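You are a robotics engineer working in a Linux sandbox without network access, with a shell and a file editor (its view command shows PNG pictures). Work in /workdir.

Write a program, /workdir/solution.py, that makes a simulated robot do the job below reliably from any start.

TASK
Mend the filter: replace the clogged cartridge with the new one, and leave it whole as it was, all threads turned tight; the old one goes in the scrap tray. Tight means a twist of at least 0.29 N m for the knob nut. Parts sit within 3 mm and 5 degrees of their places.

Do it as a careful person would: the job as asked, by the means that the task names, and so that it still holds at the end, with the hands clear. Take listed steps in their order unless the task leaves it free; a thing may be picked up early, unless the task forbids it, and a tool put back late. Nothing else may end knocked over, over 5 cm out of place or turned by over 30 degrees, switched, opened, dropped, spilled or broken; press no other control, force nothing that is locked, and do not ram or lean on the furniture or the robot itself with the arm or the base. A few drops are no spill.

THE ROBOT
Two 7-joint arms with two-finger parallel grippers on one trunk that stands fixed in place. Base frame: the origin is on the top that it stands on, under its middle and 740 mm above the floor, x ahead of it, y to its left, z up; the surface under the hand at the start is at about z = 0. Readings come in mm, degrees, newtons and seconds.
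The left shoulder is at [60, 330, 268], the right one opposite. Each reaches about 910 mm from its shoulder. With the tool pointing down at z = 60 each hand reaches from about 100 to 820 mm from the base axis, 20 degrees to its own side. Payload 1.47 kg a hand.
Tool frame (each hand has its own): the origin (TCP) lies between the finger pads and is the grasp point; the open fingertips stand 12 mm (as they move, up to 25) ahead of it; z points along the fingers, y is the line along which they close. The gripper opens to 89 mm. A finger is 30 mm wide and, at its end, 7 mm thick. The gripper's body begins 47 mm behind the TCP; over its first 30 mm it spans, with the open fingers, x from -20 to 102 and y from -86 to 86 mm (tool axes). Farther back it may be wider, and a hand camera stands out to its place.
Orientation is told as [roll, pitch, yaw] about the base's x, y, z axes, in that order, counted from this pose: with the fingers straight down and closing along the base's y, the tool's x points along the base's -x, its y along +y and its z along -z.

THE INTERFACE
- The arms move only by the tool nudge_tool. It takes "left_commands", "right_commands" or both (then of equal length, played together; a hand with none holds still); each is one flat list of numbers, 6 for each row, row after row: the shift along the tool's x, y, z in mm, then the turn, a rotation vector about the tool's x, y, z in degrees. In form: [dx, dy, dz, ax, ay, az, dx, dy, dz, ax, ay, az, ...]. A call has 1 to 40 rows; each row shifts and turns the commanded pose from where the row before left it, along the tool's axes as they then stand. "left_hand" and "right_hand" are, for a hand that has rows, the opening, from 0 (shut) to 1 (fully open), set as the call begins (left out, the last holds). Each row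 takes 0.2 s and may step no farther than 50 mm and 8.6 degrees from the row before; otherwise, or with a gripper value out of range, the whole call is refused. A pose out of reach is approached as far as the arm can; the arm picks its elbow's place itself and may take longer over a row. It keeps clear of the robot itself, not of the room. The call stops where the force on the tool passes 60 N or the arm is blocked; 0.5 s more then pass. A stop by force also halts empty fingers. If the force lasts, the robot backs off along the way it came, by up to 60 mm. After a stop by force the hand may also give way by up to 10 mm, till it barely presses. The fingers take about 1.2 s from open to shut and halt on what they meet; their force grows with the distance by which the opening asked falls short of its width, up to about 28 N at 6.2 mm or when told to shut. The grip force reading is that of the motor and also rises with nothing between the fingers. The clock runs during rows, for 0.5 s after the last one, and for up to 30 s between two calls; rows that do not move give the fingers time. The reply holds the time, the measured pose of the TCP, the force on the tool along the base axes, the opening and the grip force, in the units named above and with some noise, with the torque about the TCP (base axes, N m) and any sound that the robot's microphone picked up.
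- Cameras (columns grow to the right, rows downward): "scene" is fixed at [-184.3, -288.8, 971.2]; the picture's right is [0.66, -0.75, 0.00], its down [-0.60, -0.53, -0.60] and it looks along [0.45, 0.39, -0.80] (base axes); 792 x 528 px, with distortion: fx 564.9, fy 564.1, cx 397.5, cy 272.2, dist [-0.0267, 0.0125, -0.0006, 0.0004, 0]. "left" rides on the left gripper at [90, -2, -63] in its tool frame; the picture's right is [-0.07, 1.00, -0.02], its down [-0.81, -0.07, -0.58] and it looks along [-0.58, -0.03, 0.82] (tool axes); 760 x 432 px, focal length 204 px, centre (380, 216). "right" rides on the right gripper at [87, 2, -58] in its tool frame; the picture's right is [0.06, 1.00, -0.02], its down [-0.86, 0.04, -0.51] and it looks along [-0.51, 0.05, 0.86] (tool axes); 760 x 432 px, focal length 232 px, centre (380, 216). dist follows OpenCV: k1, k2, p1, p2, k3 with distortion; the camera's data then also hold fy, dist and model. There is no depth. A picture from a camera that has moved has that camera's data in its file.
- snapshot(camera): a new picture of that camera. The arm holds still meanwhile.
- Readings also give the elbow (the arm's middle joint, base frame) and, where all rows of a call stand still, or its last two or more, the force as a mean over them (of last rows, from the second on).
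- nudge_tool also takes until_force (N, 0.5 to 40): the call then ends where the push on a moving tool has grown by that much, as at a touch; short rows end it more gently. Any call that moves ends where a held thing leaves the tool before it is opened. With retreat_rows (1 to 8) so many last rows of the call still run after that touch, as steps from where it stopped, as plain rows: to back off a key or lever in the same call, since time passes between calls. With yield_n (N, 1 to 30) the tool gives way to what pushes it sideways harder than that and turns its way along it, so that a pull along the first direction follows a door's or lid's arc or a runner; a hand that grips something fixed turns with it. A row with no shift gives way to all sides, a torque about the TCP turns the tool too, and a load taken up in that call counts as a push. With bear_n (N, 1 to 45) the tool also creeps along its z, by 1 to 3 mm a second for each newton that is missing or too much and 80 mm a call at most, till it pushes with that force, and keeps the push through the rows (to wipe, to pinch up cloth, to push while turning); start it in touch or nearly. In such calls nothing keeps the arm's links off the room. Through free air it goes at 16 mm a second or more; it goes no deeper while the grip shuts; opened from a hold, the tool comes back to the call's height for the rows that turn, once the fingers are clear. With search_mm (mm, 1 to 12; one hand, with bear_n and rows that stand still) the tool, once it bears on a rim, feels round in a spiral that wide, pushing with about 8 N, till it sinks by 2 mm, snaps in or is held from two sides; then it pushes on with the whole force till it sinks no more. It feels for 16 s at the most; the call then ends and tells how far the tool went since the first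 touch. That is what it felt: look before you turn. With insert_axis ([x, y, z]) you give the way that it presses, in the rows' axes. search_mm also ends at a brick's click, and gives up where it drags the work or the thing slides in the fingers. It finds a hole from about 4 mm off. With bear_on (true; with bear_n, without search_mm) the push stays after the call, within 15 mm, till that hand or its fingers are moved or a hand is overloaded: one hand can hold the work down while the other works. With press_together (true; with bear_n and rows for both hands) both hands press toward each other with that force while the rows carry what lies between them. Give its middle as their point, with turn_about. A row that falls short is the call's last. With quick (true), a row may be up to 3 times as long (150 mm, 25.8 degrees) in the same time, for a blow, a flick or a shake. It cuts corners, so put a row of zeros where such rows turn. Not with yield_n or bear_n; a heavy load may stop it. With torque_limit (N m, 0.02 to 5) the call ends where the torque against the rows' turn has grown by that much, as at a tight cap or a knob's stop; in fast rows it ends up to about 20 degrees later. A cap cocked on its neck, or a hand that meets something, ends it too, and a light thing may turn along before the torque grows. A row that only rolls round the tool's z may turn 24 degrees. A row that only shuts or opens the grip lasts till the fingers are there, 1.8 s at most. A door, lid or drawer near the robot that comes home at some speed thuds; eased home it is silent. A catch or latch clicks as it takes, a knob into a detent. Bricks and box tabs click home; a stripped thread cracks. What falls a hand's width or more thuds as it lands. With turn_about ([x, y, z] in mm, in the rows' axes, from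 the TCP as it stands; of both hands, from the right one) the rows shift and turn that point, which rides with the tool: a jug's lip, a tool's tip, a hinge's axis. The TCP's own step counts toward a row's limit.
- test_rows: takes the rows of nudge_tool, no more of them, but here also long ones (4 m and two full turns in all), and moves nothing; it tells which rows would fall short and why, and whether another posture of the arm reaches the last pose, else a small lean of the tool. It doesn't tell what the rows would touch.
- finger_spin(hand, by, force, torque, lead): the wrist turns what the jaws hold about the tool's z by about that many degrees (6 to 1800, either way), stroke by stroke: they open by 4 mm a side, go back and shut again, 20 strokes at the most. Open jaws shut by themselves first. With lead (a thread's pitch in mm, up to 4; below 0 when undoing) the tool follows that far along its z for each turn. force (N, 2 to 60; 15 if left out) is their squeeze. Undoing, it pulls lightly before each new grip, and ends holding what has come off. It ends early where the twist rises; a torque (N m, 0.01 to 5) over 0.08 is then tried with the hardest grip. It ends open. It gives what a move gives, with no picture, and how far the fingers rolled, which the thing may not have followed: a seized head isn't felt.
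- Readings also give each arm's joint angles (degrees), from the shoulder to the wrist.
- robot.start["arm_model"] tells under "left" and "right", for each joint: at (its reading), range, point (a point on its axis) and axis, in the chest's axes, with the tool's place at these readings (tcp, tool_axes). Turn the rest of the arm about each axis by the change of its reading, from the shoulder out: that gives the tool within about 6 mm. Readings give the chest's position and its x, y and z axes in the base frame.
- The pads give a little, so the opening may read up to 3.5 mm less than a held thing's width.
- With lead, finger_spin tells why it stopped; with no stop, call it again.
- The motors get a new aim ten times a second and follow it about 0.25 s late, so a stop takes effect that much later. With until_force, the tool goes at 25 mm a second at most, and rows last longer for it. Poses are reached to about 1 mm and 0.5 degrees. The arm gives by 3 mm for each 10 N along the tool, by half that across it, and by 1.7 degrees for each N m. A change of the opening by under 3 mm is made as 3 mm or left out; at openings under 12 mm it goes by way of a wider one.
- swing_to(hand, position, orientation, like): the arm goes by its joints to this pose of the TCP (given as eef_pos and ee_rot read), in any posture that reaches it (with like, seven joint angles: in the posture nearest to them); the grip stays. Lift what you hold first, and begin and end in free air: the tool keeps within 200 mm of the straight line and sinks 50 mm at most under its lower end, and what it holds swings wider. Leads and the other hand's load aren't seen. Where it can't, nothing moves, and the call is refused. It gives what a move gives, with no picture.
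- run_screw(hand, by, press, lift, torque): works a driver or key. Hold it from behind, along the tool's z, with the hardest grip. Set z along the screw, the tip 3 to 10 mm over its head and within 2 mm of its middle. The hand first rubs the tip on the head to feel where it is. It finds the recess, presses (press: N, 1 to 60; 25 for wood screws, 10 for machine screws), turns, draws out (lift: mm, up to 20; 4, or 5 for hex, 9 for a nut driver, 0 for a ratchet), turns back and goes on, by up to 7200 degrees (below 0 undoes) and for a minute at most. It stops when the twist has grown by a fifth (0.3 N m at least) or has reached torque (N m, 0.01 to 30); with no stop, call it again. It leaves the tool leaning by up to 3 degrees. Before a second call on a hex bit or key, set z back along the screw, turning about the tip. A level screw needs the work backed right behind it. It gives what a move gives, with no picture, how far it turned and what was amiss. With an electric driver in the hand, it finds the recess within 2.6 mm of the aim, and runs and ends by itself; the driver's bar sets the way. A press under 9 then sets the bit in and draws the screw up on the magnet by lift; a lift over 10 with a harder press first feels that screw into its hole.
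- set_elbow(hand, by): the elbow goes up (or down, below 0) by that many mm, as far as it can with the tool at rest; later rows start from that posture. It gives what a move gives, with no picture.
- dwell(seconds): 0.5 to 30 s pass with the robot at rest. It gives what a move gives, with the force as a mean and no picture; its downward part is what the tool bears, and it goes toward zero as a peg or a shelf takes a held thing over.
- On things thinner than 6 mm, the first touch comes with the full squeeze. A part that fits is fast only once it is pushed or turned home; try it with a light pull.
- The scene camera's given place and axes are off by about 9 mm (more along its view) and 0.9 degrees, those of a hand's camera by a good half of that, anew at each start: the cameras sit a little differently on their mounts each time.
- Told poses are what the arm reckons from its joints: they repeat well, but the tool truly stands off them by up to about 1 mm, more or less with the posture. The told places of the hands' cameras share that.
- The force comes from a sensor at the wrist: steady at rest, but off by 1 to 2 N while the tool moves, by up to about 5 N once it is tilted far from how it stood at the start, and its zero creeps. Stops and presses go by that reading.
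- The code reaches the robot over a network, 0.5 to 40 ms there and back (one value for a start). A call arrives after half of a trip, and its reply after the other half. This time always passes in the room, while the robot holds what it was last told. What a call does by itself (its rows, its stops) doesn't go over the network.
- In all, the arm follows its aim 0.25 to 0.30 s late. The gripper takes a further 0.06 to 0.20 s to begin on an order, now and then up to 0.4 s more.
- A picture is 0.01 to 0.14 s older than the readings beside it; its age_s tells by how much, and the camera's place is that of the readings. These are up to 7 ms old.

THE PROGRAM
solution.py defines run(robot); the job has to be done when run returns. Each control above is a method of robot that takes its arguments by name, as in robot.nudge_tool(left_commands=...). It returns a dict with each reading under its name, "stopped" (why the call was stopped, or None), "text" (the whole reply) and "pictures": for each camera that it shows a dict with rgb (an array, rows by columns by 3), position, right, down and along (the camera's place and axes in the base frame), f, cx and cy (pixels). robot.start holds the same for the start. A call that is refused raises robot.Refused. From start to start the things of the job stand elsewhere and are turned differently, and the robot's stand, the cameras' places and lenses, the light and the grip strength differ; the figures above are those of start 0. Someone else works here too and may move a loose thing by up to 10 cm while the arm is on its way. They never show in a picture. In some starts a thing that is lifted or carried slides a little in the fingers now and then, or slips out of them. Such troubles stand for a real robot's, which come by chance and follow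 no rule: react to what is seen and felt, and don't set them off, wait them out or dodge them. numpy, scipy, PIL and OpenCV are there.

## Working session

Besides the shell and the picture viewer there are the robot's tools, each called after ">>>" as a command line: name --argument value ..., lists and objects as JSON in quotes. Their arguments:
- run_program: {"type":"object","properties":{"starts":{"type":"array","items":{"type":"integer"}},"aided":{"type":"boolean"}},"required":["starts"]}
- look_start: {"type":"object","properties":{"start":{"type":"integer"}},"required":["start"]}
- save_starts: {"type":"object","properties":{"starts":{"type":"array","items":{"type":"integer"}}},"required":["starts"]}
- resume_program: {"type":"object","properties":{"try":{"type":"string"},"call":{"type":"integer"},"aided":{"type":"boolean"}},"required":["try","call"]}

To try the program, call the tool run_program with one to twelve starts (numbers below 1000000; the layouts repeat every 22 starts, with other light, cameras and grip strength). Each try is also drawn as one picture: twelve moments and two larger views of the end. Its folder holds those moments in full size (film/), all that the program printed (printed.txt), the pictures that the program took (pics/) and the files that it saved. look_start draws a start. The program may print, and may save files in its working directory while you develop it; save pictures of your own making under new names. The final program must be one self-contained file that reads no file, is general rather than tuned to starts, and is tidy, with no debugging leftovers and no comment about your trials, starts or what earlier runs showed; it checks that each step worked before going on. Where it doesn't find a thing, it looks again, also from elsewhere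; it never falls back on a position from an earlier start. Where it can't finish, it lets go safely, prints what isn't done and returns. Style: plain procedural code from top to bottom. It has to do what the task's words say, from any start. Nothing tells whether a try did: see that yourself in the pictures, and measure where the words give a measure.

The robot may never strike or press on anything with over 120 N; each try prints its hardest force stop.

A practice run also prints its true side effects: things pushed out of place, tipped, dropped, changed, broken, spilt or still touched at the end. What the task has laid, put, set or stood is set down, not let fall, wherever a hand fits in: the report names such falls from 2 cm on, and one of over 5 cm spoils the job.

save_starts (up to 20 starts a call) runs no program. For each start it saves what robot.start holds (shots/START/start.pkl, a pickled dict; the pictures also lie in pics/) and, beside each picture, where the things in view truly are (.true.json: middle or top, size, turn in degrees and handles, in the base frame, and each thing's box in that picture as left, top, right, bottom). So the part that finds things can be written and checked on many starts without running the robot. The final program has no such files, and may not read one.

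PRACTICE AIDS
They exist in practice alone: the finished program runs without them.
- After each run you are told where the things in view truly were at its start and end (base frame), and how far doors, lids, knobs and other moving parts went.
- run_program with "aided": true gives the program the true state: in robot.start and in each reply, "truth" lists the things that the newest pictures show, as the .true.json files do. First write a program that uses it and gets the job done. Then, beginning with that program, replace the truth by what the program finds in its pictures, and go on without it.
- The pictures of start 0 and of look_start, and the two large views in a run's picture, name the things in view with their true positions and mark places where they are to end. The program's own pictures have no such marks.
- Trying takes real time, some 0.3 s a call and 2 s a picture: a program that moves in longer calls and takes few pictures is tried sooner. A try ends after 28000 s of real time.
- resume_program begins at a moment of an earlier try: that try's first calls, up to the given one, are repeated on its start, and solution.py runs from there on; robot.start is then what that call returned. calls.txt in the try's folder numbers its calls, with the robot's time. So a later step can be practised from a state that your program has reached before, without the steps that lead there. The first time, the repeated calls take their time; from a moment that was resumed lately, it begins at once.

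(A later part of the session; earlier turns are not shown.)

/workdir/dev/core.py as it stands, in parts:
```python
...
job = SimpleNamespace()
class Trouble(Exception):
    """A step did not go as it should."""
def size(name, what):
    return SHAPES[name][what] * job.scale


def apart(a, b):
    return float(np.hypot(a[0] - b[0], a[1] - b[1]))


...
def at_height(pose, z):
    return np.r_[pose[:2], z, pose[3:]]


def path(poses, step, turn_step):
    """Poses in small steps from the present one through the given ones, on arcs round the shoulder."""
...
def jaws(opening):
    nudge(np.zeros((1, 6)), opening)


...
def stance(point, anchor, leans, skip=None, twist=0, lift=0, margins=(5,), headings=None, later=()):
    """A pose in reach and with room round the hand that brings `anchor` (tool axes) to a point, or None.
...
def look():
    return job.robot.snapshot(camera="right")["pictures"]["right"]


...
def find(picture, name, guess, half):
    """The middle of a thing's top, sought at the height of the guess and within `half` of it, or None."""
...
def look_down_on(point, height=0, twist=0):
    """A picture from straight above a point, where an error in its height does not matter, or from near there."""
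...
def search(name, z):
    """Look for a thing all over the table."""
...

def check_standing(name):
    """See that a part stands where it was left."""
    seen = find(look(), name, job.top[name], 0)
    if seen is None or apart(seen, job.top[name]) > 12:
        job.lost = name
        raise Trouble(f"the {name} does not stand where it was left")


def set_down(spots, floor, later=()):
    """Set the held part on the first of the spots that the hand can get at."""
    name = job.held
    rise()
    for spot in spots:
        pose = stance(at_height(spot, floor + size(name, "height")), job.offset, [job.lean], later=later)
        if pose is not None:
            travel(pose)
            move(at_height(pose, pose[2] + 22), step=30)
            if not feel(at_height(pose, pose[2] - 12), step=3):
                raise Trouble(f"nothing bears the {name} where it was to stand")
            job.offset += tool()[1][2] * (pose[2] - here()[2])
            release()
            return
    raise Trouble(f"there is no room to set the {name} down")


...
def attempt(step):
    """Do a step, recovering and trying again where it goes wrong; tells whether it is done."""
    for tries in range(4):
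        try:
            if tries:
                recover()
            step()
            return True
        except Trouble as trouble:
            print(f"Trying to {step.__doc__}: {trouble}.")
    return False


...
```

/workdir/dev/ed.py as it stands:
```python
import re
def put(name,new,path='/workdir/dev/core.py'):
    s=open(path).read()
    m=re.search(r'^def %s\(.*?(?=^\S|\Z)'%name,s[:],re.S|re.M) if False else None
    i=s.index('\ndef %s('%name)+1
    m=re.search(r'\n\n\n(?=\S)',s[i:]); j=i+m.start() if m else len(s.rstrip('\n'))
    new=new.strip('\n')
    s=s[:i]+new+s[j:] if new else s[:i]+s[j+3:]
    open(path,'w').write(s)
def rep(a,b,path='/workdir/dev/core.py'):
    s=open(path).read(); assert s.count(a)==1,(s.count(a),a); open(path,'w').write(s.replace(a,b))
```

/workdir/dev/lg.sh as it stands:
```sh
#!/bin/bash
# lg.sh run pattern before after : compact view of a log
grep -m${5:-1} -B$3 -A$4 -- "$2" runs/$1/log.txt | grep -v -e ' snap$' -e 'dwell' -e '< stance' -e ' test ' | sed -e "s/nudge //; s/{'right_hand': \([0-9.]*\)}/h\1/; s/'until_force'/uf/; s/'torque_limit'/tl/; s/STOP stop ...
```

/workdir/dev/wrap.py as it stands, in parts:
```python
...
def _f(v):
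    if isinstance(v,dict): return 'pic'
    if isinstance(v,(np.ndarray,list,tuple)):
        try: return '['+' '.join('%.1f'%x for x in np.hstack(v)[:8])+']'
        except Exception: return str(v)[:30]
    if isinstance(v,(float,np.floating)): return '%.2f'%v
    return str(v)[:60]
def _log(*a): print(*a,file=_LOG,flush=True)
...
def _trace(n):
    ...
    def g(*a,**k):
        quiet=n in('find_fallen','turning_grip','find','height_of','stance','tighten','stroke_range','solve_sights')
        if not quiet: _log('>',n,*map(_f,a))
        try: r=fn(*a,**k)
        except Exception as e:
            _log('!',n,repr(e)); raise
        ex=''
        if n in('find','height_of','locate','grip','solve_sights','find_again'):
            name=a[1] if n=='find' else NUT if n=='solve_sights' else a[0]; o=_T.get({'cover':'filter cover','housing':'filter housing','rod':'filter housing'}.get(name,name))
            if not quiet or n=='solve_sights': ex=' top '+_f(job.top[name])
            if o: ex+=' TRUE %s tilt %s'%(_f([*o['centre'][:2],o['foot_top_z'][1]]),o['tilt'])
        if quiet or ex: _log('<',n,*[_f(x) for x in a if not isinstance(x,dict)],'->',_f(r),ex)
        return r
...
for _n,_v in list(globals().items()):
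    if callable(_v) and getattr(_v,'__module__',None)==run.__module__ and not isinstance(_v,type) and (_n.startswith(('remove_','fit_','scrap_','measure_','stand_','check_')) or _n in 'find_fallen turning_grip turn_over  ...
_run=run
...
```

```bash
cd /workdir && W=165 dev/lg.sh 019_start3 'left the tool' 9 1 3 | grep -v fit_body; grep -e '< find_fallen' -e '< turning' -e 'MOVED knob' runs/019_start3/log.txt | cut -c1-140
```

```text
< height_of nut [360.1 75.5 18.8] 12 -> 17.60  TRUE [361.0 75.0 17.0] 
#221 t266 [359.6 75.3 22.3] rot[-0.2 -0.1 -126.6] F[0.2 -0.1 0.3] Tz0.01 o63.7 {uf: 4}
< height_of nut [360.1 75.5 17.6] 3 -> 17.30  TRUE [361.0 75.0 17.0] 
#223 t268 [359.7 75.4 22.5] rot[-0.3 -0.1 -126.6] F[0.2 -0.1 0.5] Tz0.01 o40.9 h0.0
< grip nut -> None  top [360.1 75.5 17.3] TRUE [360.0 76.0 17.0] 
> locate cover
#225 t271 [359.2 75.2 198.4] rot[0.2 0.0 -126.6] F[-0.1 -0.4 -0.3] Tz0.01 o25.9  IN [-123.3 9.8 172.4] tilt 61 yaw -29.0 STOP 9 the held thing left the tool; the com
! locate Trouble('the nut slipped out of the fingers')
--
> turn_over nut [236.0 53.0 1.9] 180 0
< turning_grip nut [236.0 53.0 1.9] 180 0 -> [240.0 61.6 18.4 65.3 -30.0 1.0 90.0] 
#273 t343 [240.1 62.1 195.2] rot[0.3 -30.1 -114.9] F[0.0 1.1 0.5] Tz0.06 o58.1 h0.66
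#274 t345 [239.7 61.7 68.4] rot[-0.4 -30.1 -114.5] F[0.2 1.1 0.7] Tz0.05 o58.1 
#275 t348 [240.1 61.1 19.9] rot[0.1 -30.0 -114.8] F[-0.1 0.4 2.9] Tz0.09 o58.1 {uf: 4}
MOVED nut [294.0 -30.0 26.0] -29.0 -> [236.0 54.0 5.0] -63.0 tilt 180 seen at #276
#276 t350 [241.1 62.8 22.3] rot[0.0 -29.7 -114.8] F[1.3 1.7 7.7] Tz0.02 o40.9 h0.0
> set_down  -3.72
#277 t353 [239.7 62.6 211.0] rot[0.2 -30.0 -114.8] F[0.1 1.0 0.9] Tz0.03 o16.8  IN [143.2 60.9 155.4] tilt 180 yaw -56.0 STOP 10 the held thing left the tool; the co
! set_down Trouble('the nut slipped out of the fingers')
--
< turning_grip nut [393.9 62.4 15.5] 90 18 -> [393.9 62.4 34.5 18.0 0.0 1.0 90.0] 
#356 t479 [393.9 62.3 194.0] rot[-0.2 -0.3 -162.2] F[0.4 -0.2 0.3] Tz0.01 o58.1 h0.66
#357 t480 [393.6 62.6 85.1] rot[0.1 0.0 -162.1] F[0.2 -0.3 0.6] Tz0.01 o58.1 
#358 t483 [394.0 62.0 33.8] rot[0.1 0.0 -162.0] F[0.4 -0.1 0.1] Tz0.01 o58.1 {uf: 4}
#359 t485 [394.2 62.1 34.1] rot[0.1 0.0 -162.1] F[0.2 -0.1 0.3] Tz0.01 o41.3 h0.0
> set_down  -3.72
#360 t487 [393.5 61.6 207.9] rot[0.1 0.0 -162.1] F[0.3 -0.1 -0.3] Tz0.01 o41.3  IN [-5.7 -0.2 19.9] tilt 90 yaw -71.0
#362 t489 [390.3 60.5 208.0] rot[-0.2 0.4 -130.1] F[0.4 0.1 0.0] Tz0.01 o24.5  IN [-206.6 -79.2 197.8] tilt 30 yaw 176.0 STOP 5 the held thing left the tool; the com
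! set_down Trouble('the nut slipped out of the fingers')
< find_fallen knob nut -> [236.0 53.0 1.9 180.0 0.0] 
< turning_grip knob nut [236.0 53.0 1.9] 180 0 -> [240.0 61.6 18.4 65.3 -30.0 1.0 90.0] 
  MOVED knob nut [294.0 -30.0 26.0] -29.0 -> [236.0 54.0 5.0] -63.0 tilt 180 seen at #276
< find_fallen knob nut -> [315.0 79.0 1.9 180.0 0.0] 
< turning_grip knob nut [315.0 79.0 1.9] 180 0 -> [320.0 87.1 18.4 58.1 -30.0 1.0 90.0] 
< find_fallen knob nut -> [393.9 62.4 15.5 90.0 18.0] 
< turning_grip knob nut [393.9 62.4 15.5] 90 18 -> [393.9 62.4 34.5 18.0 0.0 1.0 90.0] 
  MOVED knob nut [197.0 -45.0 9.0] 176.0 -> [-668.0 -335.0 -724.0] -69.0 tilt 85 seen at #363
  MOVED knob nut [-668.0 -335.0 -724.0] -69.0 -> [-1641.0 -798.0 -725.0] 25.0 tilt 90 seen at #364
  MOVED knob nut [-1641.0 -798.0 -725.0] 25.0 -> [-2761.0 -1329.0 -725.0] -155.0 tilt 90 seen at #365
  MOVED knob nut [-2761.0 -1329.0 -725.0] -155.0 -> [-2771.0 -1334.0 -725.0] -155.0 tilt 90 seen at #366
  MOVED knob nut [-2771.0 -1334.0 -725.0] -155.0 -> [-3714.0 -1781.0 -725.0] -155.0 tilt 90 seen at #367
  MOVED knob nut [-3714.0 -1781.0 -725.0] -155.0 -> [-3736.0 -1791.0 -725.0] 25.0 tilt 90 seen at #369
  MOVED knob nut [-3736.0 -1791.0 -725.0] 25.0 -> [-4445.0 -2127.0 -725.0] 25.0 tilt 90 seen at #370
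  MOVED knob nut [-4445.0 -2127.0 -725.0] 25.0 -> [-4475.0 -2141.0 -725.0] 25.0 tilt 90 seen at #372
  MOVED knob nut [-4475.0 -2141.0 -725.0] 25.0 -> [-5709.0 -2726.0 -725.0] -155.0 tilt 90 seen at #373
  MOVED knob nut [-5709.0 -2726.0 -725.0] -155.0 -> [-5723.0 -2732.0 -725.0] 25.0 tilt 90 seen at #375
  MOVED knob nut [-5723.0 -2732.0 -725.0] 25.0 -> [-6134.0 -2927.0 -725.0] -155.0 tilt 90 seen at #376
  MOVED knob nut [-6134.0 -2927.0 -725.0] -155.0 -> [-6139.0 -2929.0 -725.0] -155.0 tilt 90 seen at #378
  MOVED knob nut [-6139.0 -2929.0 -725.0] -155.0 -> [-6190.0 -2954.0 -725.0] 25.0 tilt 90 seen at #379
< find_fallen knob nut -> [309.0 -304.0 15.5 90.0 168.0] 
< turning_grip knob nut [309.0 -304.0 15.5] 90 168 -> [309.0 -304.0 34.5 348.0 0.0 -1.0 90.0] 
< find_fallen knob nut -> [164.0 285.0 14.2 38.0 168.0] 
< turning_grip knob nut [164.0 285.0 14.2] 38 168 -> [180.1 281.6 23.7 168.0 60.0 1.0 38.0] 
< find_fallen knob nut -> [160.0 287.0 14.2 38.0 186.0] 
< turning_grip knob nut [160.0 287.0 14.2] 38 186 -> [169.4 288.0 30.7 366.0 -30.0 -1.0 38.0] 
```

```bash
cd /workdir && W=165 dev/lg.sh 019_start18 '! check_standing' 16 1 | grep -v fit_body;  grep -e '< find_fallen' -e '< turning' runs/019_start18/log.txt | cut -c1-140; grep -h '< tighten' runs/019_*/log.txt | tr '\n' ' '
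```

```text
#183 t243 [251.0 326.5 78.3] rot[0.4 15.0 -91.3] F[0.5 -0.2 0.6] Tz0.03 o50.7 h0.0
< grip new -> None  top [250.8 326.2 72.7] TRUE [251.0 326.0 74.0] 
> set_down  -7.77
#184 t246 [265.8 325.4 256.5] rot[-0.4 15.0 -91.5] F[0.1 0.2 -1.1] Tz0.02 o50.7  IN [-12.4 -0.5 44.8] tilt 1 yaw -5.0
#186 t247 [265.7 326.0 315.9] rot[0.3 14.8 -90.8] F[0.4 0.3 -1.2] Tz0.03 o50.7  IN [-11.7 -0.9 44.4]  yaw -5.0
#187 t250 [447.5 -166.1 315.4] rot[-0.1 15.0 -157.2] F[0.6 0.6 -1.0] Tz0.01 o50.7  IN [-12.2 -0.2 43.7]  yaw -71.0
#188 t252 [449.9 -165.0 257.3] rot[-0.1 15.0 -157.1] F[0.3 1.1 -0.9] Tz-0.02 o50.7  IN [-12.4 -1.2 44.6]  yaw -71.0
#189 t253 [450.0 -165.1 103.9] rot[-0.2 15.0 -157.1] F[0.9 1.0 -1.2] Tz0.00 o50.7  IN [-11.8 0.1 44.3]  yaw -71.0
#190 t256 [450.4 -164.8 77.7] rot[0.3 15.2 -156.9] F[0.6 1.4 0.1] Tz-0.01 o50.7 {uf: 4} IN [-12.4 -0.2 44.0]  yaw -71.0 STOP 11 the force on the tool changed by as m
> release
#191 t257 [450.5 -164.8 77.7] rot[0.4 14.7 -156.9] F[0.7 0.9 0.1] Tz0.00 o71.0 h0.79
#192 t259 [450.5 -165.2 193.0] rot[0.0 14.9 -157.2] F[0.9 1.3 0.2] Tz-0.02 o71.0 
> check_standing new
< find new [450.2 -164.9 75.8] 0 -> None  TRUE [450.0 -165.0 74.0] 
! check_standing Trouble('the new does not stand where it was left')
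! fit_new Trouble('the new does not stand where it was left')
< find_fallen new cartridge -> [450.2 -164.9 34.0 0.0 0.0] 
< tighten -> 0.47  < tighten -> 0.46  < tighten -> 0.48  < tighten -> 0.47  < tighten -> 0.45  < tighten -> 0.51  < tighten -> 0.43  < tighten -> 0.44  < tighten -> 0.45  < tighten -> 0.43  < tighten -> 0.46  
```

```bash
cd /workdir && cat dev/slides.py; python3 dev/slides.py 010 015 017 018 019 2>&1 | cut -c1-150 | head -70
```

```text
import re,sys,glob,numpy as np
for d in sorted(glob.glob(f'/workdir/runs/{sys.argv[1]}*')):
    prev=None; step=''
    for l in open(d+'/log.txt'):
        if re.match(r'> (remove|fit|scrap|measure|stand)',l): step=l.split()[1]
        if l.startswith('< grip'): prev=None
        m=re.search(r'(#\d+) t\d+ \w+ \[(.*?)\] rot\[(.*?)\].* o(\S+) .*INHAND \[(.*?)\] tilt (\S+)',l)
        if m:
            v=np.array(m[5].split(),float); rot=np.array(m[3].split(),float)
            if prev is not None and np.linalg.norm(v-prev)>2: print(d.split('/')[-1],step,m[1],'z',m[2].split()[2],prev,'->',v,'tilt',m[6],'hand %.0f'%np.hypot(*rot[:2]),'o',m[4],'LEFT' if 'left the tool' in l else '')
            prev=v
010_start0 fit_nut #360 z 159.8 [ 1.3 -0.3 14. ] -> [-0.9 -0.1 13.8] tilt 0 hand 0 o 40.5 
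010_start0 fit_nut #514 z 159.7 [-1.5  0.3 14.7] -> [ 0.6 -0.3 13.7] tilt 0 hand 0 o 40.5 
010_start0 fit_nut #515 z 159.8 [ 0.6 -0.3 13.7] -> [ 2.6  0.2 13.8] tilt 0 hand 0 o 40.5 
010_start0 fit_nut #518 z 159.3 [ 2.6  0.2 13.8] -> [-1.2 -0.1 13.3] tilt 0 hand 0 o 40.5 
010_start0 fit_nut #672 z 159.9 [ 2.1 -0.1 13.5] -> [-2.2  0.1 13.9] tilt 0 hand 0 o 40.5 
010_start0 fit_nut #676 z 160.0 [-1.8  0.2 13.6] -> [ 1.8 -0.2 14. ] tilt 0 hand 0 o 40.5 
010_start0 fit_nut #751 z 159.9 [ 2.4  0.4 13.8] -> [-1.9 -0.5 13.9] tilt 0 hand 0 o 40.7 
010_start0 fit_nut #752 z 160.2 [-1.9 -0.5 13.9] -> [ 0.1  0.  14.2] tilt 0 hand 0 o 40.5 
010_start4 remove_nut #99 z 173.9 [ 1.7 -0.6 17.2] -> [ 1.1  0.2 19.9] tilt 0 hand 0 o 43.5 
010_start4 remove_cover #123 z 143.8 [-1.  -0.5 43.9] -> [  3.8  13.1 119.8] tilt 0 hand 0 o 0.0 LEFT
010_start5 remove_nut #95 z 179.7 [-0.8 -0.2 20.8] -> [-1.   0.2 23.7] tilt 0 hand 0 o 41.9 
010_start6 fit_nut #430 z 153.6 [ 1.8 -0.5 10.2] -> [-1.2  0.5  9.6] tilt 0 hand 1 o 41.8 
010_start6 fit_nut #434 z 153.8 [-1.4  0.4  9.4] -> [ 1.7 -0.4  9.8] tilt 0 hand 1 o 41.8 
010_start6 fit_nut #509 z 153.1 [1.5 0.2 9.6] -> [-2.2 -0.   9.1] tilt 0 hand 1 o 41.0 
010_start6 fit_nut #513 z 153.1 [-2.4 -0.1  9. ] -> [2.3 0.3 9.1] tilt 0 hand 1 o 41.0 
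010_start7 remove_nut #64 z 169.4 [-1.  -0.4 13.5] -> [ 1.2 -0.4 13.4] tilt 0 hand 0 o 43.1 
010_start7 remove_nut #100 z 206.7 [-0.5 -0.2 14.5] -> [ 0.  -0.  17.7] tilt 1 hand 0 o 43.1 
010_start7 fit_new #188 z 138.2 [ 0.2  0.8 48. ] -> [ 0.3  0.4 52.2] tilt 0 hand 0 o 53.3 
```

```bash
cd /workdir && cat > dev/slides2.py <<'E'
import re,sys,glob,numpy as np
for a in sys.argv[1:]:
  for d in sorted(glob.glob(f'/workdir/runs/{a}*')):
    prev=None; out=''
    for l in open(d+'/log.txt'):
        if l.startswith(('< grip ','< turning_grip')): prev=None; out+=' '+('t' if 'turning' in l else '')+{'knob':'N','cover':'C','clogged':'O','new':'W'}[l.split()[2]]
        if l.startswith('INJECT'): out+='i'; prev=None
        m=re.search(r'(#\d+) t\d+ \w+ \[(.*?)\] rot\[(.*?)\].* o(\S+) .*INHAND \[(.*?)\] tilt (\S+)',l)
        if 'left the tool' in l: out+='X'; prev=None
        elif m and '{' not in l or m and prev is None:
            v=np.array(m[5].split(),float)
            if prev is not None and 2<np.linalg.norm(v-prev)<40: out+='(%.0f)'%np.linalg.norm(v-prev)
            prev=v
    print(d.split('/')[-1].replace('start',''),out)
E
python3 dev/slides2.py 015 017 018 019
```

```text
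015_0  N C O W C N(3)
015_1  N C O
015_10  N C O W W C N(3)
015_11  N C O W C N(2)
015_2  N(2) C O W C N N N N(3)
015_3  N C O W(7) W C N
015_4  N C O W C(2) NX NX
015_5  N C O W C N
015_6  N
015_7  N C O(4) W C(3) N
015_8  N C OX O W C N(2)
015_9  N C O W C N(4)
017_1  N C O W
017_12  N C O W(2)
017_13  N C O W
017_14 
017_15  N C O W
017_16  N C O W
017_17  N C O
017_18  N C O W
017_19  N C O W
017_20  N C O
017_21  N C O W
017_6  N C O W
018_1  N C Oi tO tO tO tO tO tO tO tO tO tO tO tO tO tO tO
018_12  N C O W Ci
018_13  N C O W Ci C Ni
018_14  N C Oi tO tOX tO tO tO tOX tO tO tOX
018_15  N C O W Ci C Ni tN tN tN tN tN tN tN tN tN tN tN tN tN tN tN
018_16  N C O Wi tW tW tW tW tW tW tW tW tW tW tW tW tW tW tW
018_17  N C O(3) Wi tW W W W(4)
018_19  N C Oi tO tO tOX tO tO tO tO tO tO tO tO tO tO
018_20  N C O Wi tW W C Ni tN tN tN N
018_21  N Ci O W Ci
019_1  N C O W C N
019_10  N C O W W C N
019_14  N C O W C(3) N
019_16  N C O W C N
019_18  N C O W W C N
019_19  N C O W C N
019_2  N C O(2) W C N(2)
019_3  N C O W W C NX tNX tN tNX tN tN tN
019_4  N C O W C N
019_6  N C O W C N
019_8  N C O W C(3) N
019_9  N C O W C N
```

```bash
cd /workdir && python3 - <<'E'
import sys; sys.path.insert(0,'dev')
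from ed import *
put('check_standing','''
def check_standing(name):
    """See that a part stands where it was left, if need be from straight above."""
    top = job.top[name]
    for above in (False, True):
        seen = find(look_down_on(top) if above else look(), name, top, 0)
        if seen is not None and apart(seen, top) < 12:
            return
    job.lost = name
    raise Trouble(f"the {name} does not stand where it was left")
''')
rep('''        pose = stance(at_height(spot, floor + size(name, "height")), job.offset, [job.lean], later=later)
''','''        top = at_height(spot, floor + size(name, "height"))
        pose = stance(top, job.offset, [job.lean], margins=[20 if later else 5], later=later)
''')
rep("for tries in range(4):\n        try:","for tries in range(6):\n        try:")
rep("quiet=n in('find_fallen',","quiet=n in('fit_body','grip_fallen','find_fallen',",'dev/wrap.py')
rep("'find_fallen turning_grip","'grip_fallen find_fallen turning_grip",'dev/wrap.py')
rep("        if quiet or ex:","        if n=='fit_body': _log('< fit_body',a[3],'%.2f'%r[0],_f(r[1:]))\n        elif quiet or ex:",'dev/wrap.py')
E
cat dev/t4.py | head -40; cat dev/t5.py; cat dev/rec.py
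```

```text
import sys,re; sys.path.insert(0,'/workdir/dev')
from rec import *
def cases(pat='017'):
    for d in sorted(glob.glob(f'/workdir/runs/{pat}*')):
        run=d.split('/')[-1]
        if run in('017_start18','017_start14'): continue
        R=[r for r in recs(run) if '_toss' in r['stack']]
        for name in (NUT,COVER,OLD,NEW):
            Q=[r for r in R if name not in r['state']['top']]
            if len(Q)>=8: yield run,name,Q[:5],Q[5:]
def crop(r,c,half=60,n=240):
    use(r); uv=project(r['pic'],c,job.fix)
    e,t=camera(r['pic'],job.fix); h=half*r['pic']['f']/((c-e)@t[:,2])
    M=np.float32([[2*h/n,0,uv[0]-h],[0,2*h/n,uv[1]-h]])
    return cv2.warpAffine(r['pic']['rgb'],M,(n,n),flags=cv2.WARP_INVERSE_MAP|cv2.INTER_CUBIC)[...,::-1]
if __name__=='__main__':
    ims=[]
    for run,name,far,near in sorted(cases(),key=lambda c:c[1]):
        o=near[-1]['truth'][TN.get(name,name)]
        if o['tilt']>5: ims+=[crop(r,np.array(o['centre']),80 if name!=NUT else 50,120) for r in near[0:3:2]]
    while len(ims)%10: ims.append(ims[0]*0)
    cv2.imwrite('view/a.png',np.vstack([np.hstack(ims[i:i+10]) for i in range(0,len(ims),10)]))
from t4 import *
import time
for run,name,far,near in sorted(cases(),key=lambda c:c[1]):
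    if name not in eval(sys.argv[1]): continue
    o=near[-1]['truth'][TN.get(name,name)]; c=np.array(o['centre']); use(far[0])
    P=[(r['pic'],edge_map(r['pic'])) for r in near]; p=c+[15,-17,0]
    for st in (5,2,2): b=fit_body(name,P,p,st); p=b[1]
    R=RESTS[name]; RESTS[name]=[x for x in R if x!=b[2]]; s=fit_body(name,P,p,2)[0]; RESTS[name]=R
    print(name[:3],o['tilt'],'%d %.2f/%.2f %.0f;'%(b[2],b[0],s,apart(p,c)),end=' ')
import sys,pickle,glob,cv2,numpy as np
sys.path[:0]=['/workdir/dev','/workdir']
from mont import montage
import core
from core import *
np.set_printoptions(precision=1,suppress=True,linewidth=200)
TN={'cover':'filter cover','housing':'filter housing','rod':'filter housing'}
def recs(run):
    R=pickle.load(open(f'/workdir/runs/{run}/rec.pkl','rb'))
    fs=sorted(glob.glob(f'/workdir/runs/{run}/pics/*_right.png'),key=lambda f:int(f.split('/')[-1].split('_')[0]))[-len(R):]
    for r,f in zip(R,fs): r['pic']=dict(r['cam'],rgb=cv2.imread(f)[...,::-1].copy()); r['file']=f
    return R
def use(r): vars(job).update(pickle.loads(pickle.dumps(r['state'])))
def true(r,name):
    o=r['truth'][TN.get(name,name)]; return np.array([*o['centre'][:2],o['foot_top_z'][1]])
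def patch(r,c,half,n=200):
    use(r); return np.nan_to_num(np.exp(colours(r['pic'],sheet(c,half,2*half/n)))-10).astype(np.uint8)[...,::-1].copy()
```

```bash
cd /workdir && cat > dev/x4.py <<'E'


_G=grip; _NU=nudge; _PLAN=[]; _RNG=[]; _ARM=[]
def grip(name,*a,**k):
    _G(name,*a,**k)
    if not _RNG:
        _RNG.append(np.random.default_rng(SEED+int(abs(job.robot.start['right_eef_pos'][0])*10)))
        _PLAN.extend(_RNG[0].choice(['measure_filter','remove_cover','scrap_old','fit_new','fit_cover','fit_nut'],2,replace=False,p=[.2,.15,.15,.15,.1,.25]))
    step=next((f.name for f in _tb.extract_stack() if f.name in _PLAN),None)
    if step:
        _PLAN.remove(step); _ARM[:]=[_RNG[0].uniform(90,300) if step!='measure_filter' else _RNG[0].uniform(30,200)]
def nudge(rows,opening=None,**options):
    if _ARM and job.held and not options:
        rows=np.array(rows,float); way=np.cumsum(np.linalg.norm(rows[:,:3],axis=1))
        if way[-1]>_ARM[0]:
            k=int(np.argmax(way>_ARM.pop()))
            if k: _NU(rows[:k])
            _log('INJECT',job.held); name=job.held
            a=_RNG[0].uniform(-8,8)
            _NU([[0,0,0,0,a,0]]*2); _NU([[0,0,0,0,-a,0]]*2+list(rows[k:k+1]),job.reading['right_opening']+6); jaws(0)
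        else: _ARM[0]-=way[-1]
    return _NU(rows,opening,**options)
E
(cat dev/core.py dev/wrap.py dev/x4.py; echo SEED=1) > solution.py; python3 -c "import solution"
```

```text
(no output)
```

>>> run_program --starts '[22,23,24,25,26,27,28,29,30,31,32,33]' --aided true

```text
start 22: the program ran to its end; ended at 1657 s after 1597 calls; force stops 0; side effects: none; picture: runs/020_start22/film.png
truly, at the start (base frame, mm): filter housing middle [163.0, 69.0, 74.0], turned -71.0 degrees; new cartridge middle [308.0, 149.0, 41.0], turned -78.0 degrees; filter cover middle [163.0, 69.0, 102.0], turned -71.0 degrees; knob nut middle [163.0, 69.0, 146.0], turned 73.0 degrees; clogged cartridge middle [163.0, 69.0, 65.0], turned -71.0 degrees; tray top [266.0, -178.0, 4.0], turned -82.0 degrees; leaflet middle [579.0, 371.0, 132.0], turned -87.0 degrees; scrap tray middle [266.0, -178.0, 17.0], turned -82.0 degrees
truly, at the end (base frame, mm): filter housing middle [163.0, 69.0, 74.0], turned -71.0 degrees; new cartridge middle [163.0, 69.0, 65.0], turned -65.0 degrees; filter cover middle [163.0, 68.0, 102.0], turned -71.0 degrees; knob nut middle [357.0, 115.0, 20.0], turned 145.0 degrees; clogged cartridge middle [266.0, -179.0, 45.0], turned -113.0 degrees; tray top [267.0, -178.0, 4.0], turned -82.0 degrees; scrap tray middle [267.0, -178.0, 17.0], turned -82.0 degrees
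Trying to take the knob nut off: the knob nut slipped out of the fingers.
Trying to take the knob nut off: the knob nut slipped out of the fingers.
Trying to put the clogged cartridge in the scrap tray: the clogged cartridge slipped out of the fingers.
Trying to screw the knob nut on tight: the knob nut slipped out of the fingers.
Trying to screw the knob nut on tight: the knob nut cannot be stood up.
Trying to screw the knob nut on tight: the knob nut slipped out of the fingers.
Trying to screw the knob nut on tight: the knob nut cannot be stood up.
Trying to screw the knob nut on tight: the knob nut cannot be stood up.
Trying to screw the knob nut on tight: the knob nut cannot be stood up.
Not done: screw the knob nut on tight
t 1657.5 calls 1597 scale 0.936 table -0.5

start 23: the program ran to its end; ended at 1672 s after 1176 calls; force stops 8, the hardest at 140 N; side effects: none; picture: runs/020_start23/film.png
truly, at the start (base frame, mm): filter housing middle [213.0, 128.0, 73.0], turned -94.0 degrees; new cartridge middle [212.0, 271.0, 39.0], turned 93.0 degrees; filter cover middle [213.0, 128.0, 101.0], turned -94.0 degrees; knob nut middle [213.0, 128.0, 146.0], turned 55.0 degrees; clogged cartridge middle [213.0, 128.0, 63.0], turned -94.0 degrees; tray top [260.0, -184.0, 2.0], turned -85.0 degrees; leaflet middle [456.0, 217.0, 130.0], turned -91.0 degrees; scrap tray middle [260.0, -184.0, 15.0], turned -85.0 degrees
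truly, at the end (base frame, mm): filter housing middle [551.0, -93.0, 73.0], turned -76.0 degrees; new cartridge middle [212.0, 271.0, 39.0], turned 93.0 degrees; filter cover middle [457.0, -120.0, 30.0], turned -54.0 degrees; knob nut middle [205.0, -9.0, 9.0], turned -100.0 degrees; clogged cartridge middle [551.0, -92.0, 63.0], turned -81.0 degrees; tray top [256.0, -185.0, 2.0], turned -84.0 degrees; scrap tray middle [256.0, -185.0, 15.0], turned -84.0 degrees; leaflet middle [456.0, 217.0, 130.0], turned -91.0 degrees
Trying to take the knob nut off: the knob nut slipped out of the fingers.
Trying to take the knob nut off: the knob nut cannot be stood up.
Trying to take the cover off: the cover cannot be measured from above.
Trying to take the cover off: the cover cannot be stood up.
Trying to take the cover off: the cover cannot be stood up.
Trying to take the cover off: the cover cannot be stood up.
Trying to take the cover off: the hand was stopped in row 1 (right hand): the force on the tool passed its limit at 94 N (the readings are from after the stop); the commanded pose is now the measured one.
Trying to take the cover off: the hand was stopped in row 1 (right hand): the force on the tool passed its limit at 87 N (the readings are from after the stop); the commanded pose is now the measured one.
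Trying to get the hand clear: the hand was stopped in row 1 (right hand): the force on the tool passed its limit at 81 N (the readings are from after the stop); the commanded pose is now the measured one.
Trying to get the hand clear: the hand was stopped in row 1 (right hand): the force on the tool passed its limit at 140 N (the readings are from after the stop); the commanded pose is now the measured one.
Trying to get the hand clear: the hand was stopped in row 1 (right hand): the force on the tool passed its limit at 72 N (the readings are from after the stop); the commanded pose is now the measured one.
Trying to get the hand clear: the hand was stopped in row 1 (right hand): the force on the tool passed its limit at 74 N (the readings are from after the stop); the commanded pose is now the measured one.
Trying to get the hand clear: the hand was stopped in row 1 (right hand): the force on the tool passed its limit at 95 N (the readings are from after the stop); the commanded pose is now the measured one.
Trying to get the hand clear: the hand was stopped in row 1 (right hand): the force on the tool passed its limit at 72 N (the readings are from after the stop); the commanded pose is now the measured one.
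Not done: take the cover off; put the clogged cartridge in the scrap tray; fit the new cartridge; put the cover back; screw the knob nut on tight
t 1671.8 calls 1176 scale 0.936 table -0.6

start 24: the program ran to its end; ended at 561 s after 381 calls; force stops 0; side effects: none; picture: runs/020_start24/film.png
truly, at the start (base frame, mm): filter housing middle [242.0, -23.0, 69.0], turned -138.0 degrees; new cartridge middle [161.0, 140.0, 34.0], turned -130.0 degrees; filter cover middle [242.0, -23.0, 100.0], turned -138.0 degrees; knob nut middle [242.0, -23.0, 147.0], turned -56.0 degrees; clogged cartridge middle [242.0, -23.0, 60.0], turned -138.0 degrees; tray top [323.0, -219.0, -6.0], turned -92.0 degrees; scrap tray middle [323.0, -219.0, 9.0], turned -92.0 degrees; leaflet middle [532.0, 331.0, 123.0], turned -93.0 degrees
truly, at the end (base frame, mm): filter housing middle [242.0, -23.0, 69.0], turned -139.0 degrees; new cartridge middle [242.0, -23.0, 60.0], turned -149.0 degrees; filter cover middle [242.0, -23.0, 100.0], turned -135.0 degrees; knob nut middle [242.0, -23.0, 146.0], turned 9.0 degrees; clogged cartridge middle [323.0, -217.0, 38.0], turned -176.0 degrees; tray top [323.0, -219.0, -6.0], turned -92.0 degrees; scrap tray middle [323.0, -219.0, 9.0], turned -92.0 degrees
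Trying to take the knob nut off: the knob nut slipped out of the fingers.
Trying to put the clogged cartridge in the scrap tray: the clogged cartridge slipped out of the fingers.
The filter is mended.
t 561.1 calls 381 scale 1.002 table -9.0

start 25: the program ran to its end; ended at 685 s after 486 calls; force stops 0; side effects: none; picture: runs/020_start25/film.png
truly, at the start (base frame, mm): filter housing middle [280.0, -111.0, 69.0], turned -142.0 degrees; new cartridge middle [194.0, 305.0, 35.0], turned 58.0 degrees; filter cover middle [280.0, -111.0, 98.0], turned -142.0 degrees; knob nut middle [280.0, -111.0, 143.0], turned 80.0 degrees; clogged cartridge middle [280.0, -111.0, 60.0], turned -142.0 degrees; tray top [236.0, -335.0, -2.0], turned -99.0 degrees; scrap tray middle [236.0, -335.0, 13.0], turned -99.0 degrees; leaflet middle [599.0, 190.0, 127.0], turned -83.0 degrees
truly, at the end (base frame, mm): filter housing middle [277.0, -111.0, 69.0], turned -140.0 degrees; new cartridge middle [277.0, -111.0, 60.0], turned -137.0 degrees; filter cover middle [276.0, -111.0, 98.0], turned -8.0 degrees; knob nut middle [277.0, -111.0, 141.0], turned -91.0 degrees; clogged cartridge middle [237.0, -333.0, 40.0], turned 172.0 degrees; scrap tray middle [236.0, -335.0, 13.0], turned -99.0 degrees
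Trying to take the cover off: the cover slipped out of the fingers.
Trying to fit the new cartridge: the new cartridge slipped out of the fingers.
The filter is mended.
t 685.2 calls 486 scale 0.936 table -3.6

start 26: the program ran to its end; ended at 915 s after 619 calls; force stops 0; side effects: none; picture: runs/020_start26/film.png
truly, at the start (base frame, mm): filter housing middle [249.0, -29.0, 70.0], turned -83.0 degrees; new cartridge middle [238.0, 133.0, 34.0], turned 18.0 degrees; filter cover middle [249.0, -29.0, 100.0], turned -83.0 degrees; knob nut middle [249.0, -29.0, 147.0], turned 89.0 degrees; clogged cartridge middle [249.0, -29.0, 60.0], turned -83.0 degrees; tray top [281.0, -292.0, -6.0], turned -83.0 degrees; leaflet middle [561.0, 252.0, 123.0], turned -85.0 degrees; scrap tray middle [281.0, -292.0, 7.0], turned -83.0 degrees
truly, at the end (base frame, mm): filter housing middle [249.0, -29.0, 70.0], turned -83.0 degrees; new cartridge middle [250.0, -29.0, 60.0], turned -9.0 degrees; filter cover middle [249.0, -29.0, 100.0], turned -86.0 degrees; knob nut middle [249.0, -29.0, 146.0], turned -156.0 degrees; clogged cartridge middle [282.0, -291.0, 38.0], turned -131.0 degrees; tray top [281.0, -292.0, -6.0], turned -83.0 degrees; scrap tray middle [281.0, -292.0, 7.0], turned -83.0 degrees
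Trying to take the knob nut off: the knob nut slipped out of the fingers.
Trying to take the knob nut off: the knob nut slipped out of the fingers.
Trying to fit the new cartridge: the new cartridge slipped out of the fingers.
Trying to put the cover back: the cover slipped out of the fingers.
The filter is mended.
t 915.3 calls 619 scale 1.002 table -11.8

start 27: the program ran to its end; ended at 359 s after 351 calls; force stops 0; side effects: none; picture: runs/020_start27/film.png
truly, at the start (base frame, mm): filter housing middle [348.0, 95.0, 74.0], turned -147.0 degrees; new cartridge middle [191.0, 145.0, 40.0], turned -68.0 degrees; filter cover middle [348.0, 95.0, 104.0], turned -147.0 degrees; knob nut middle [348.0, 95.0, 149.0], turned -172.0 degrees; clogged cartridge middle [348.0, 95.0, 65.0], turned -147.0 degrees; tray top [302.0, -153.0, 2.0], turned -87.0 degrees; scrap tray middle [302.0, -153.0, 15.0], turned -87.0 degrees; leaflet middle [592.0, 377.0, 130.0], turned -77.0 degrees
truly, at the end (base frame, mm): 
Trying to take the knob nut off: the knob nut slipped out of the fingers.
Trying to take the knob nut off: the hand did not get where it should.
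Trying to take the knob nut off: the hand did not get where it should.
Trying to take the knob nut off: the hand cannot get at the fallen knob nut.
Trying to take the knob nut off: the hand cannot get at the fallen knob nut.
Trying to take the knob nut off: the hand cannot get at the fallen knob nut.
Not done: take the knob nut off; take the cover off; put the clogged cartridge in the scrap tray; fit the new cartridge; put the cover back; screw the knob nut on tight
t 359.1 calls 351 scale 0.966 table -2.2

start 28: the program ran to its end; ended at 1503 s after 1074 calls; force stops 0; side effects: none; picture: runs/020_start28/film.png
truly, at the start (base frame, mm): filter housing middle [301.0, -112.0, 71.0], turned -35.0 degrees; new cartridge middle [222.0, 76.0, 36.0], turned -3.0 degrees; filter cover middle [301.0, -112.0, 100.0], turned -35.0 degrees; knob nut middle [301.0, -112.0, 144.0], turned -35.0 degrees; clogged cartridge middle [301.0, -112.0, 61.0], turned -35.0 degrees; leaflet middle [565.0, 128.0, 127.0], turned -90.0 degrees; scrap tray middle [251.0, -337.0, 11.0], turned -88.0 degrees
truly, at the end (base frame, mm): filter housing middle [301.0, -113.0, 71.0], turned -35.0 degrees; new cartridge middle [222.0, 76.0, 36.0], turned -3.0 degrees; filter cover middle [301.0, -113.0, 100.0], turned -35.0 degrees; clogged cartridge middle [301.0, -113.0, 61.0], turned -35.0 degrees; tray top [259.0, -341.0, -2.0], turned -91.0 degrees; scrap tray middle [259.0, -341.0, 11.0], turned -91.0 degrees
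Trying to take the knob nut off: the knob nut slipped out of the fingers.
Trying to take the knob nut off: the knob nut cannot be stood up.
Trying to take the knob nut off: the knob nut cannot be stood up.
Trying to take the knob nut off: the knob nut cannot be stood up.
Trying to take the knob nut off: the knob nut cannot be stood up.
Trying to take the knob nut off: the knob nut cannot be stood up.
Not done: take the knob nut off; take the cover off; put the clogged cartridge in the scrap tray; fit the new cartridge; put the cover back; screw the knob nut on tight
t 1502.5 calls 1074 scale 0.955 table -6.1

start 29: the program ran to its end; ended at 1227 s after 856 calls; force stops 0; side effects: none; picture: runs/020_start29/film.png
truly, at the start (base frame, mm): filter housing middle [265.0, 54.0, 78.0], turned -85.0 degrees; new cartridge middle [389.0, 252.0, 42.0], turned 170.0 degrees; filter cover middle [265.0, 54.0, 108.0], turned -85.0 degrees; knob nut middle [265.0, 54.0, 154.0], turned -85.0 degrees; clogged cartridge middle [265.0, 54.0, 68.0], turned -85.0 degrees; tray top [278.0, -274.0, 3.0], turned -80.0 degrees; leaflet middle [591.0, 139.0, 131.0], turned -78.0 degrees; scrap tray middle [278.0, -274.0, 16.0], turned -80.0 degrees
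truly, at the end (base frame, mm): filter housing middle [264.0, 54.0, 78.0], turned -84.0 degrees; new cartridge middle [265.0, 55.0, 68.0], turned 173.0 degrees; filter cover middle [264.0, 55.0, 108.0], turned -85.0 degrees; knob nut middle [497.0, 74.0, 21.0], turned -118.0 degrees; clogged cartridge middle [278.0, -272.0, 46.0], turned -132.0 degrees; tray top [278.0, -274.0, 3.0], turned -80.0 degrees; scrap tray middle [278.0, -274.0, 16.0], turned -80.0 degrees
Trying to take the knob nut off: the knob nut slipped out of the fingers.
Trying to take the knob nut off: the knob nut slipped out of the fingers.
Trying to take the knob nut off: the knob nut slipped out of the fingers.
Trying to screw the knob nut on tight: the knob nut slipped out of the fingers.
Trying to screw the knob nut on tight: the knob nut cannot be stood up.
Trying to screw the knob nut on tight: the hand cannot get at the fallen knob nut.
Trying to screw the knob nut on tight: the hand cannot get at the fallen knob nut.
Trying to screw the knob nut on tight: the hand cannot get at the fallen knob nut.
Trying to screw the knob nut on tight: the hand was stopped in row 1 (right hand): the held thing left the tool; the commanded pose is now the measured one.
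Not done: screw the knob nut on tight
t 1227.2 calls 856 scale 0.991 table -0.2

start 30: the program ran to its end; ended at 631 s after 434 calls; force stops 0; side effects: none; picture: runs/020_start30/film.png
truly, at the start (base frame, mm): filter housing middle [191.0, 73.0, 71.0], turned -79.0 degrees; new cartridge middle [222.0, 220.0, 37.0], turned 20.0 degrees; filter cover middle [191.0, 73.0, 100.0], turned -79.0 degrees; knob nut middle [191.0, 73.0, 146.0], turned 54.0 degrees; clogged cartridge middle [191.0, 73.0, 61.0], turned -79.0 degrees; tray top [285.0, -188.0, -1.0], turned -86.0 degrees; leaflet middle [464.0, 414.0, 127.0], turned -64.0 degrees; scrap tray middle [285.0, -188.0, 13.0], turned -86.0 degrees
truly, at the end (base frame, mm): filter housing middle [190.0, 72.0, 71.0], turned -79.0 degrees; new cartridge middle [190.0, 72.0, 61.0], turned 18.0 degrees; filter cover middle [190.0, 72.0, 100.0], turned -74.0 degrees; knob nut middle [190.0, 72.0, 144.0], turned -71.0 degrees; clogged cartridge middle [286.0, -188.0, 41.0], turned -119.0 degrees; tray top [285.0, -188.0, -1.0], turned -86.0 degrees; scrap tray middle [285.0, -188.0, 13.0], turned -86.0 degrees
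Trying to take the knob nut off: the knob nut slipped out of the fingers.
Trying to put the cover back: the cover slipped out of the fingers.
Trying to screw the knob nut on tight: the knob nut slipped out of the fingers.
The filter is mended.
t 630.7 calls 434 scale 0.955 table -3.3

start 31: the program ran to its end; ended at 1091 s after 872 calls; force stops 3, the hardest at 98 N; side effects: none; picture: runs/020_start31/film.png
truly, at the start (base frame, mm): filter housing middle [302.0, 32.0, 68.0], turned -75.0 degrees; new cartridge middle [414.0, 144.0, 35.0], turned 95.0 degrees; filter cover middle [302.0, 32.0, 96.0], turned -75.0 degrees; knob nut middle [302.0, 32.0, 140.0], turned -115.0 degrees; clogged cartridge middle [302.0, 32.0, 59.0], turned -75.0 degrees; tray top [290.0, -207.0, -2.0], turned -112.0 degrees; leaflet middle [627.0, 164.0, 127.0], turned -87.0 degrees; scrap tray middle [290.0, -207.0, 12.0], turned -112.0 degrees
truly, at the end (base frame, mm): filter housing middle [304.0, 31.0, 68.0], turned -75.0 degrees; new cartridge middle [303.0, 31.0, 59.0], turned 97.0 degrees; filter cover middle [304.0, 31.0, 96.0], turned -81.0 degrees; knob nut middle [208.0, 206.0, 15.0], turned 149.0 degrees; clogged cartridge middle [289.0, -207.0, 39.0], turned -102.0 degrees; tray top [290.0, -207.0, -2.0], turned -112.0 degrees; scrap tray middle [290.0, -207.0, 13.0], turned -112.0 degrees
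Trying to take the knob nut off: the knob nut slipped out of the fingers.
Trying to take the knob nut off: the hand did not get where it should.
Trying to take the knob nut off: the knob nut slipped out of the fingers.
Trying to put the cover back: the cover slipped out of the fingers.
Trying to screw the knob nut on tight: the knob nut slipped out of the fingers.
Trying to screw the knob nut on tight: the hand was stopped in row 4 (right hand): the force on the tool passed its limit at 96 N (the readings are from after the stop); the commanded pose is now the measured one.
Trying to screw the knob nut on tight: the hand was stopped in row 1 (right hand): the force on the tool passed its limit at 80 N (the readings are from after the stop); the commanded pose is now the measured one.
Trying to screw the knob nut on tight: the hand was stopped in row 4 (right hand): the force on the tool passed its limit at 98 N (the readings are from after the stop); the commanded pose is now the measured one.
Trying to screw the knob nut on tight: the knob nut cannot be stood up.
Trying to screw the knob nut on tight: the knob nut cannot be stood up.
Not done: screw the knob nut on tight
t 1091.1 calls 872 scale 0.920 table -4.0

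start 32: the program ran to its end; ended at 658 s after 464 calls; force stops 0; side effects: rf new on the floor; picture: runs/020_start32/film.png
truly, at the start (base frame, mm): filter housing middle [325.0, 36.0, 70.0], turned -43.0 degrees; new cartridge middle [90.0, 198.0, 35.0], turned -14.0 degrees; filter cover middle [325.0, 36.0, 99.0], turned -43.0 degrees; knob nut middle [325.0, 36.0, 144.0], turned -108.0 degrees; clogged cartridge middle [325.0, 36.0, 60.0], turned -43.0 degrees; tray top [283.0, -186.0, -3.0], turned -100.0 degrees; scrap tray middle [283.0, -186.0, 12.0], turned -100.0 degrees; leaflet middle [559.0, 225.0, 126.0], turned -79.0 degrees
truly, at the end (base frame, mm): filter housing middle [325.0, 36.0, 70.0], turned -43.0 degrees; new cartridge middle [-262.0, 384.0, -721.0], turned -23.0 degrees; filter cover middle [481.0, -120.0, 26.0], turned -70.0 degrees; knob nut middle [240.0, 225.0, 5.0], turned -103.0 degrees; clogged cartridge middle [283.0, -186.0, 40.0], turned -67.0 degrees; tray top [283.0, -186.0, -3.0], turned -100.0 degrees; scrap tray middle [283.0, -186.0, 12.0], turned -100.0 degrees
Trying to put the clogged cartridge in the scrap tray: the clogged cartridge slipped out of the fingers.
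Trying to fit the new cartridge: the new cartridge slipped out of the fingers.
Trying to fit the new cartridge: the new cartridge is not to be seen.
Trying to fit the new cartridge: the new cartridge is not to be seen.
Trying to fit the new cartridge: the new cartridge is not to be seen.
Trying to fit the new cartridge: the new cartridge is not to be seen.
Trying to fit the new cartridge: the new cartridge is not to be seen.
Not done: fit the new cartridge; put the cover back; screw the knob nut on tight
t 657.6 calls 464 scale 0.966 table -6.8

start 33: the program ran to its end; ended at 1246 s after 899 calls; force stops 11, the hardest at 68 N; side effects: rf tray was pushed out of place; rf tray was dropped, not set down; picture: runs/020_start33/film.png
truly, at the start (base frame, mm): filter housing middle [202.0, 42.0, 70.0], turned 5.0 degrees; new cartridge middle [222.0, 277.0, 36.0], turned -87.0 degrees; filter cover middle [202.0, 42.0, 99.0], turned 5.0 degrees; knob nut middle [202.0, 42.0, 145.0], turned -5.0 degrees; clogged cartridge middle [202.0, 42.0, 60.0], turned 5.0 degrees; tray top [210.0, -211.0, -2.0], turned -104.0 degrees; leaflet middle [545.0, 238.0, 127.0], turned -87.0 degrees; scrap tray middle [210.0, -211.0, 13.0], turned -104.0 degrees
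truly, at the end (base frame, mm): filter housing middle [202.0, 42.0, 70.0], turned 5.0 degrees; new cartridge middle [222.0, 277.0, 36.0], turned -87.0 degrees; filter cover middle [345.0, 196.0, 27.0], turned -3.0 degrees; knob nut middle [365.0, -61.0, 5.0], turned -32.0 degrees; clogged cartridge middle [231.0, -42.0, 20.0], turned -75.0 degrees; tray top [451.0, -192.0, -2.0], turned 155.0 degrees; scrap tray middle [451.0, -192.0, 13.0], turned 155.0 degrees
Trying to put the clogged cartridge in the scrap tray: the clogged cartridge slipped out of the fingers.
Trying to put the clogged cartridge in the scrap tray: the clogged cartridge slipped out of the fingers.
Trying to put the clogged cartridge in the scrap tray: the clogged cartridge cannot be stood up.
Trying to put the clogged cartridge in the scrap tray: the clogged cartridge cannot be stood up.
Trying to put the clogged cartridge in the scrap tray: the clogged cartridge cannot be stood up.
Trying to put the clogged cartridge in the scrap tray: the clogged cartridge cannot be stood up.
Not done: put the clogged cartridge in the scrap tray; fit the new cartridge; put the cover back; screw the knob nut on tight
t 1246.0 calls 899 scale 0.952 table -3.1
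```

```bash
cd /workdir && python3 dev/slides2.py 020 | cut -c1-100; for s in 22 30 31; do echo == $s; W=150 dev/lg.sh 020_start$s '! fit_nut' 9 0 | grep -v -e '^! ' -e '^> '; done
```

```text
020_22  N(11)X tN(3) tNX tN tN C(6) Oi O W C Ni tN tN tN tN tN tNX tN tN tN tN tN tN tN tN tN tN tN 
020_23  N(3)(4)(6)(2)i tN tN tN tN tN tN tN tNX tC tC tC tC tC tC tC tC tC tC tC tC tC tC(8)(12)(13)
020_24  Ni tN tN C Oi O W C N
020_25  N Ci tC tC O Wi tW tW W C N
020_26  Ni tN tNX tN tN C O(5) Wi tW tW W CX C N
020_27  Ni tN tN
020_28  Ni tN tN tN tN tN tN tN tN tN tN tN tN tN tN tN tN tN tN tN tN tN tN tN tN tN
020_29  Ni tNX tN tNX tN tN(5) tN C O W C Ni tN tN tN tN tN tN tN tNXXXXX
020_30  Ni C O W CX C Ni tN tN N
020_31  Ni tNX tN C O(2) W CX C Ni tN tN tN tN tN tN tN tN tN tN tN tN tN
020_32  N C Oi O(3) Wi
020_33  N C Oi tO tO tO tO(2) tO tO tO tO tO tO tO tO tO tO tO tO tO tO tO tO tO tO
== 22
#403 t590 [359.1 12.6 200.1] rot[-0.2 0.0 -131.3] F[-0.3 0.4 -0.2] Tz0.02 o40.4  IN [0.9 0.5 17.1]  yaw 144.0
#404 t591 [290.5 14.9 200.2] rot[0.2 2.8 -116.9] F[-0.2 0.1 -0.3] Tz0.01 o40.4  IN [0.8 0.8 17.3] tilt 3 yaw 158.0
INJECT nut
#405 t592 [290.5 14.5 200.2] rot[0.0 10.5 -117.0] F[-0.4 0.1 0.0] Tz0.00 o40.4  IN [1.2 0.6 16.7] tilt 10 yaw 158.0
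#406 t593 [258.1 11.9 201.1] rot[0.3 4.1 -110.2] F[-0.3 0.3 0.7] Tz0.01 o46.4 h0.52 | heard: thud
#407 t595 [258.5 11.5 200.1] rot[0.3 4.2 -110.1] F[-0.4 0.1 0.2] Tz0.01 o0.0 h0.0
== 30
< grip nut -> None  top [352.0 -3.8 18.4] TRUE [352.0 -3.0 18.0] 
#257 t347 [352.4 -3.5 121.7] rot[-0.1 -0.1 -132.2] F[-0.2 -0.2 -0.5] Tz0.01 o41.6  IN [-0.6 0.1 16.7]  yaw 52.0
INJECT nut
#258 t348 [353.2 -3.3 121.9] rot[-0.1 -4.3 -132.3] F[-0.1 -0.2 -0.4] Tz0.01 o41.6  IN [-0.8 0.3 17.0] tilt 4 yaw 52.0
#259 t350 [352.4 -3.3 141.6] rot[-0.2 0.1 -132.1] F[-0.3 -0.2 0.0] Tz0.01 o47.7 h0.53 IN [65.8 -32.8 135.8] tilt 180 yaw -81.0 | heard: thud
#260 t351 [352.3 -3.3 141.5] rot[-0.2 0.1 -132.1] F[-0.1 -0.4 -0.2] Tz0.00 o0.0 h0.0 IN [65.9 -32.7 135.7] tilt 180 yaw -81.0
== 31
#363 t464 [179.1 163.1 194.3] rot[0.1 -0.2 -116.6] F[-0.3 0.3 -0.7] Tz-0.03 o40.5  IN [-1.0 0.4 17.3] tilt 1 yaw 35.0
#364 t464 [221.2 96.6 194.7] rot[-0.2 2.6 -119.0] F[0.0 0.2 -0.5] Tz-0.02 o40.5  IN [-0.5 -0.3 16.7] tilt 3 yaw 33.0
INJECT nut
#365 t465 [221.2 96.5 194.9] rot[0.2 15.4 -119.0] F[-0.5 0.3 -0.8] Tz-0.02 o40.5  IN [-0.7 -0.2 17.3] tilt 15 yaw 32.0
#366 t467 [236.8 62.5 195.8] rot[-0.1 4.0 -120.1] F[-0.3 0.3 -0.1] Tz-0.01 o45.9 h0.52 IN [11.4 -230.6 180.4] tilt 125 yaw -68.0
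#367 t468 [236.6 62.9 195.5] rot[-0.1 4.0 -120.1] F[-0.1 0.3 -0.3] Tz-0.01 o0.0 h0.0 IN [-11.7 -210.5 190.5] tilt 180 yaw 2.0
```

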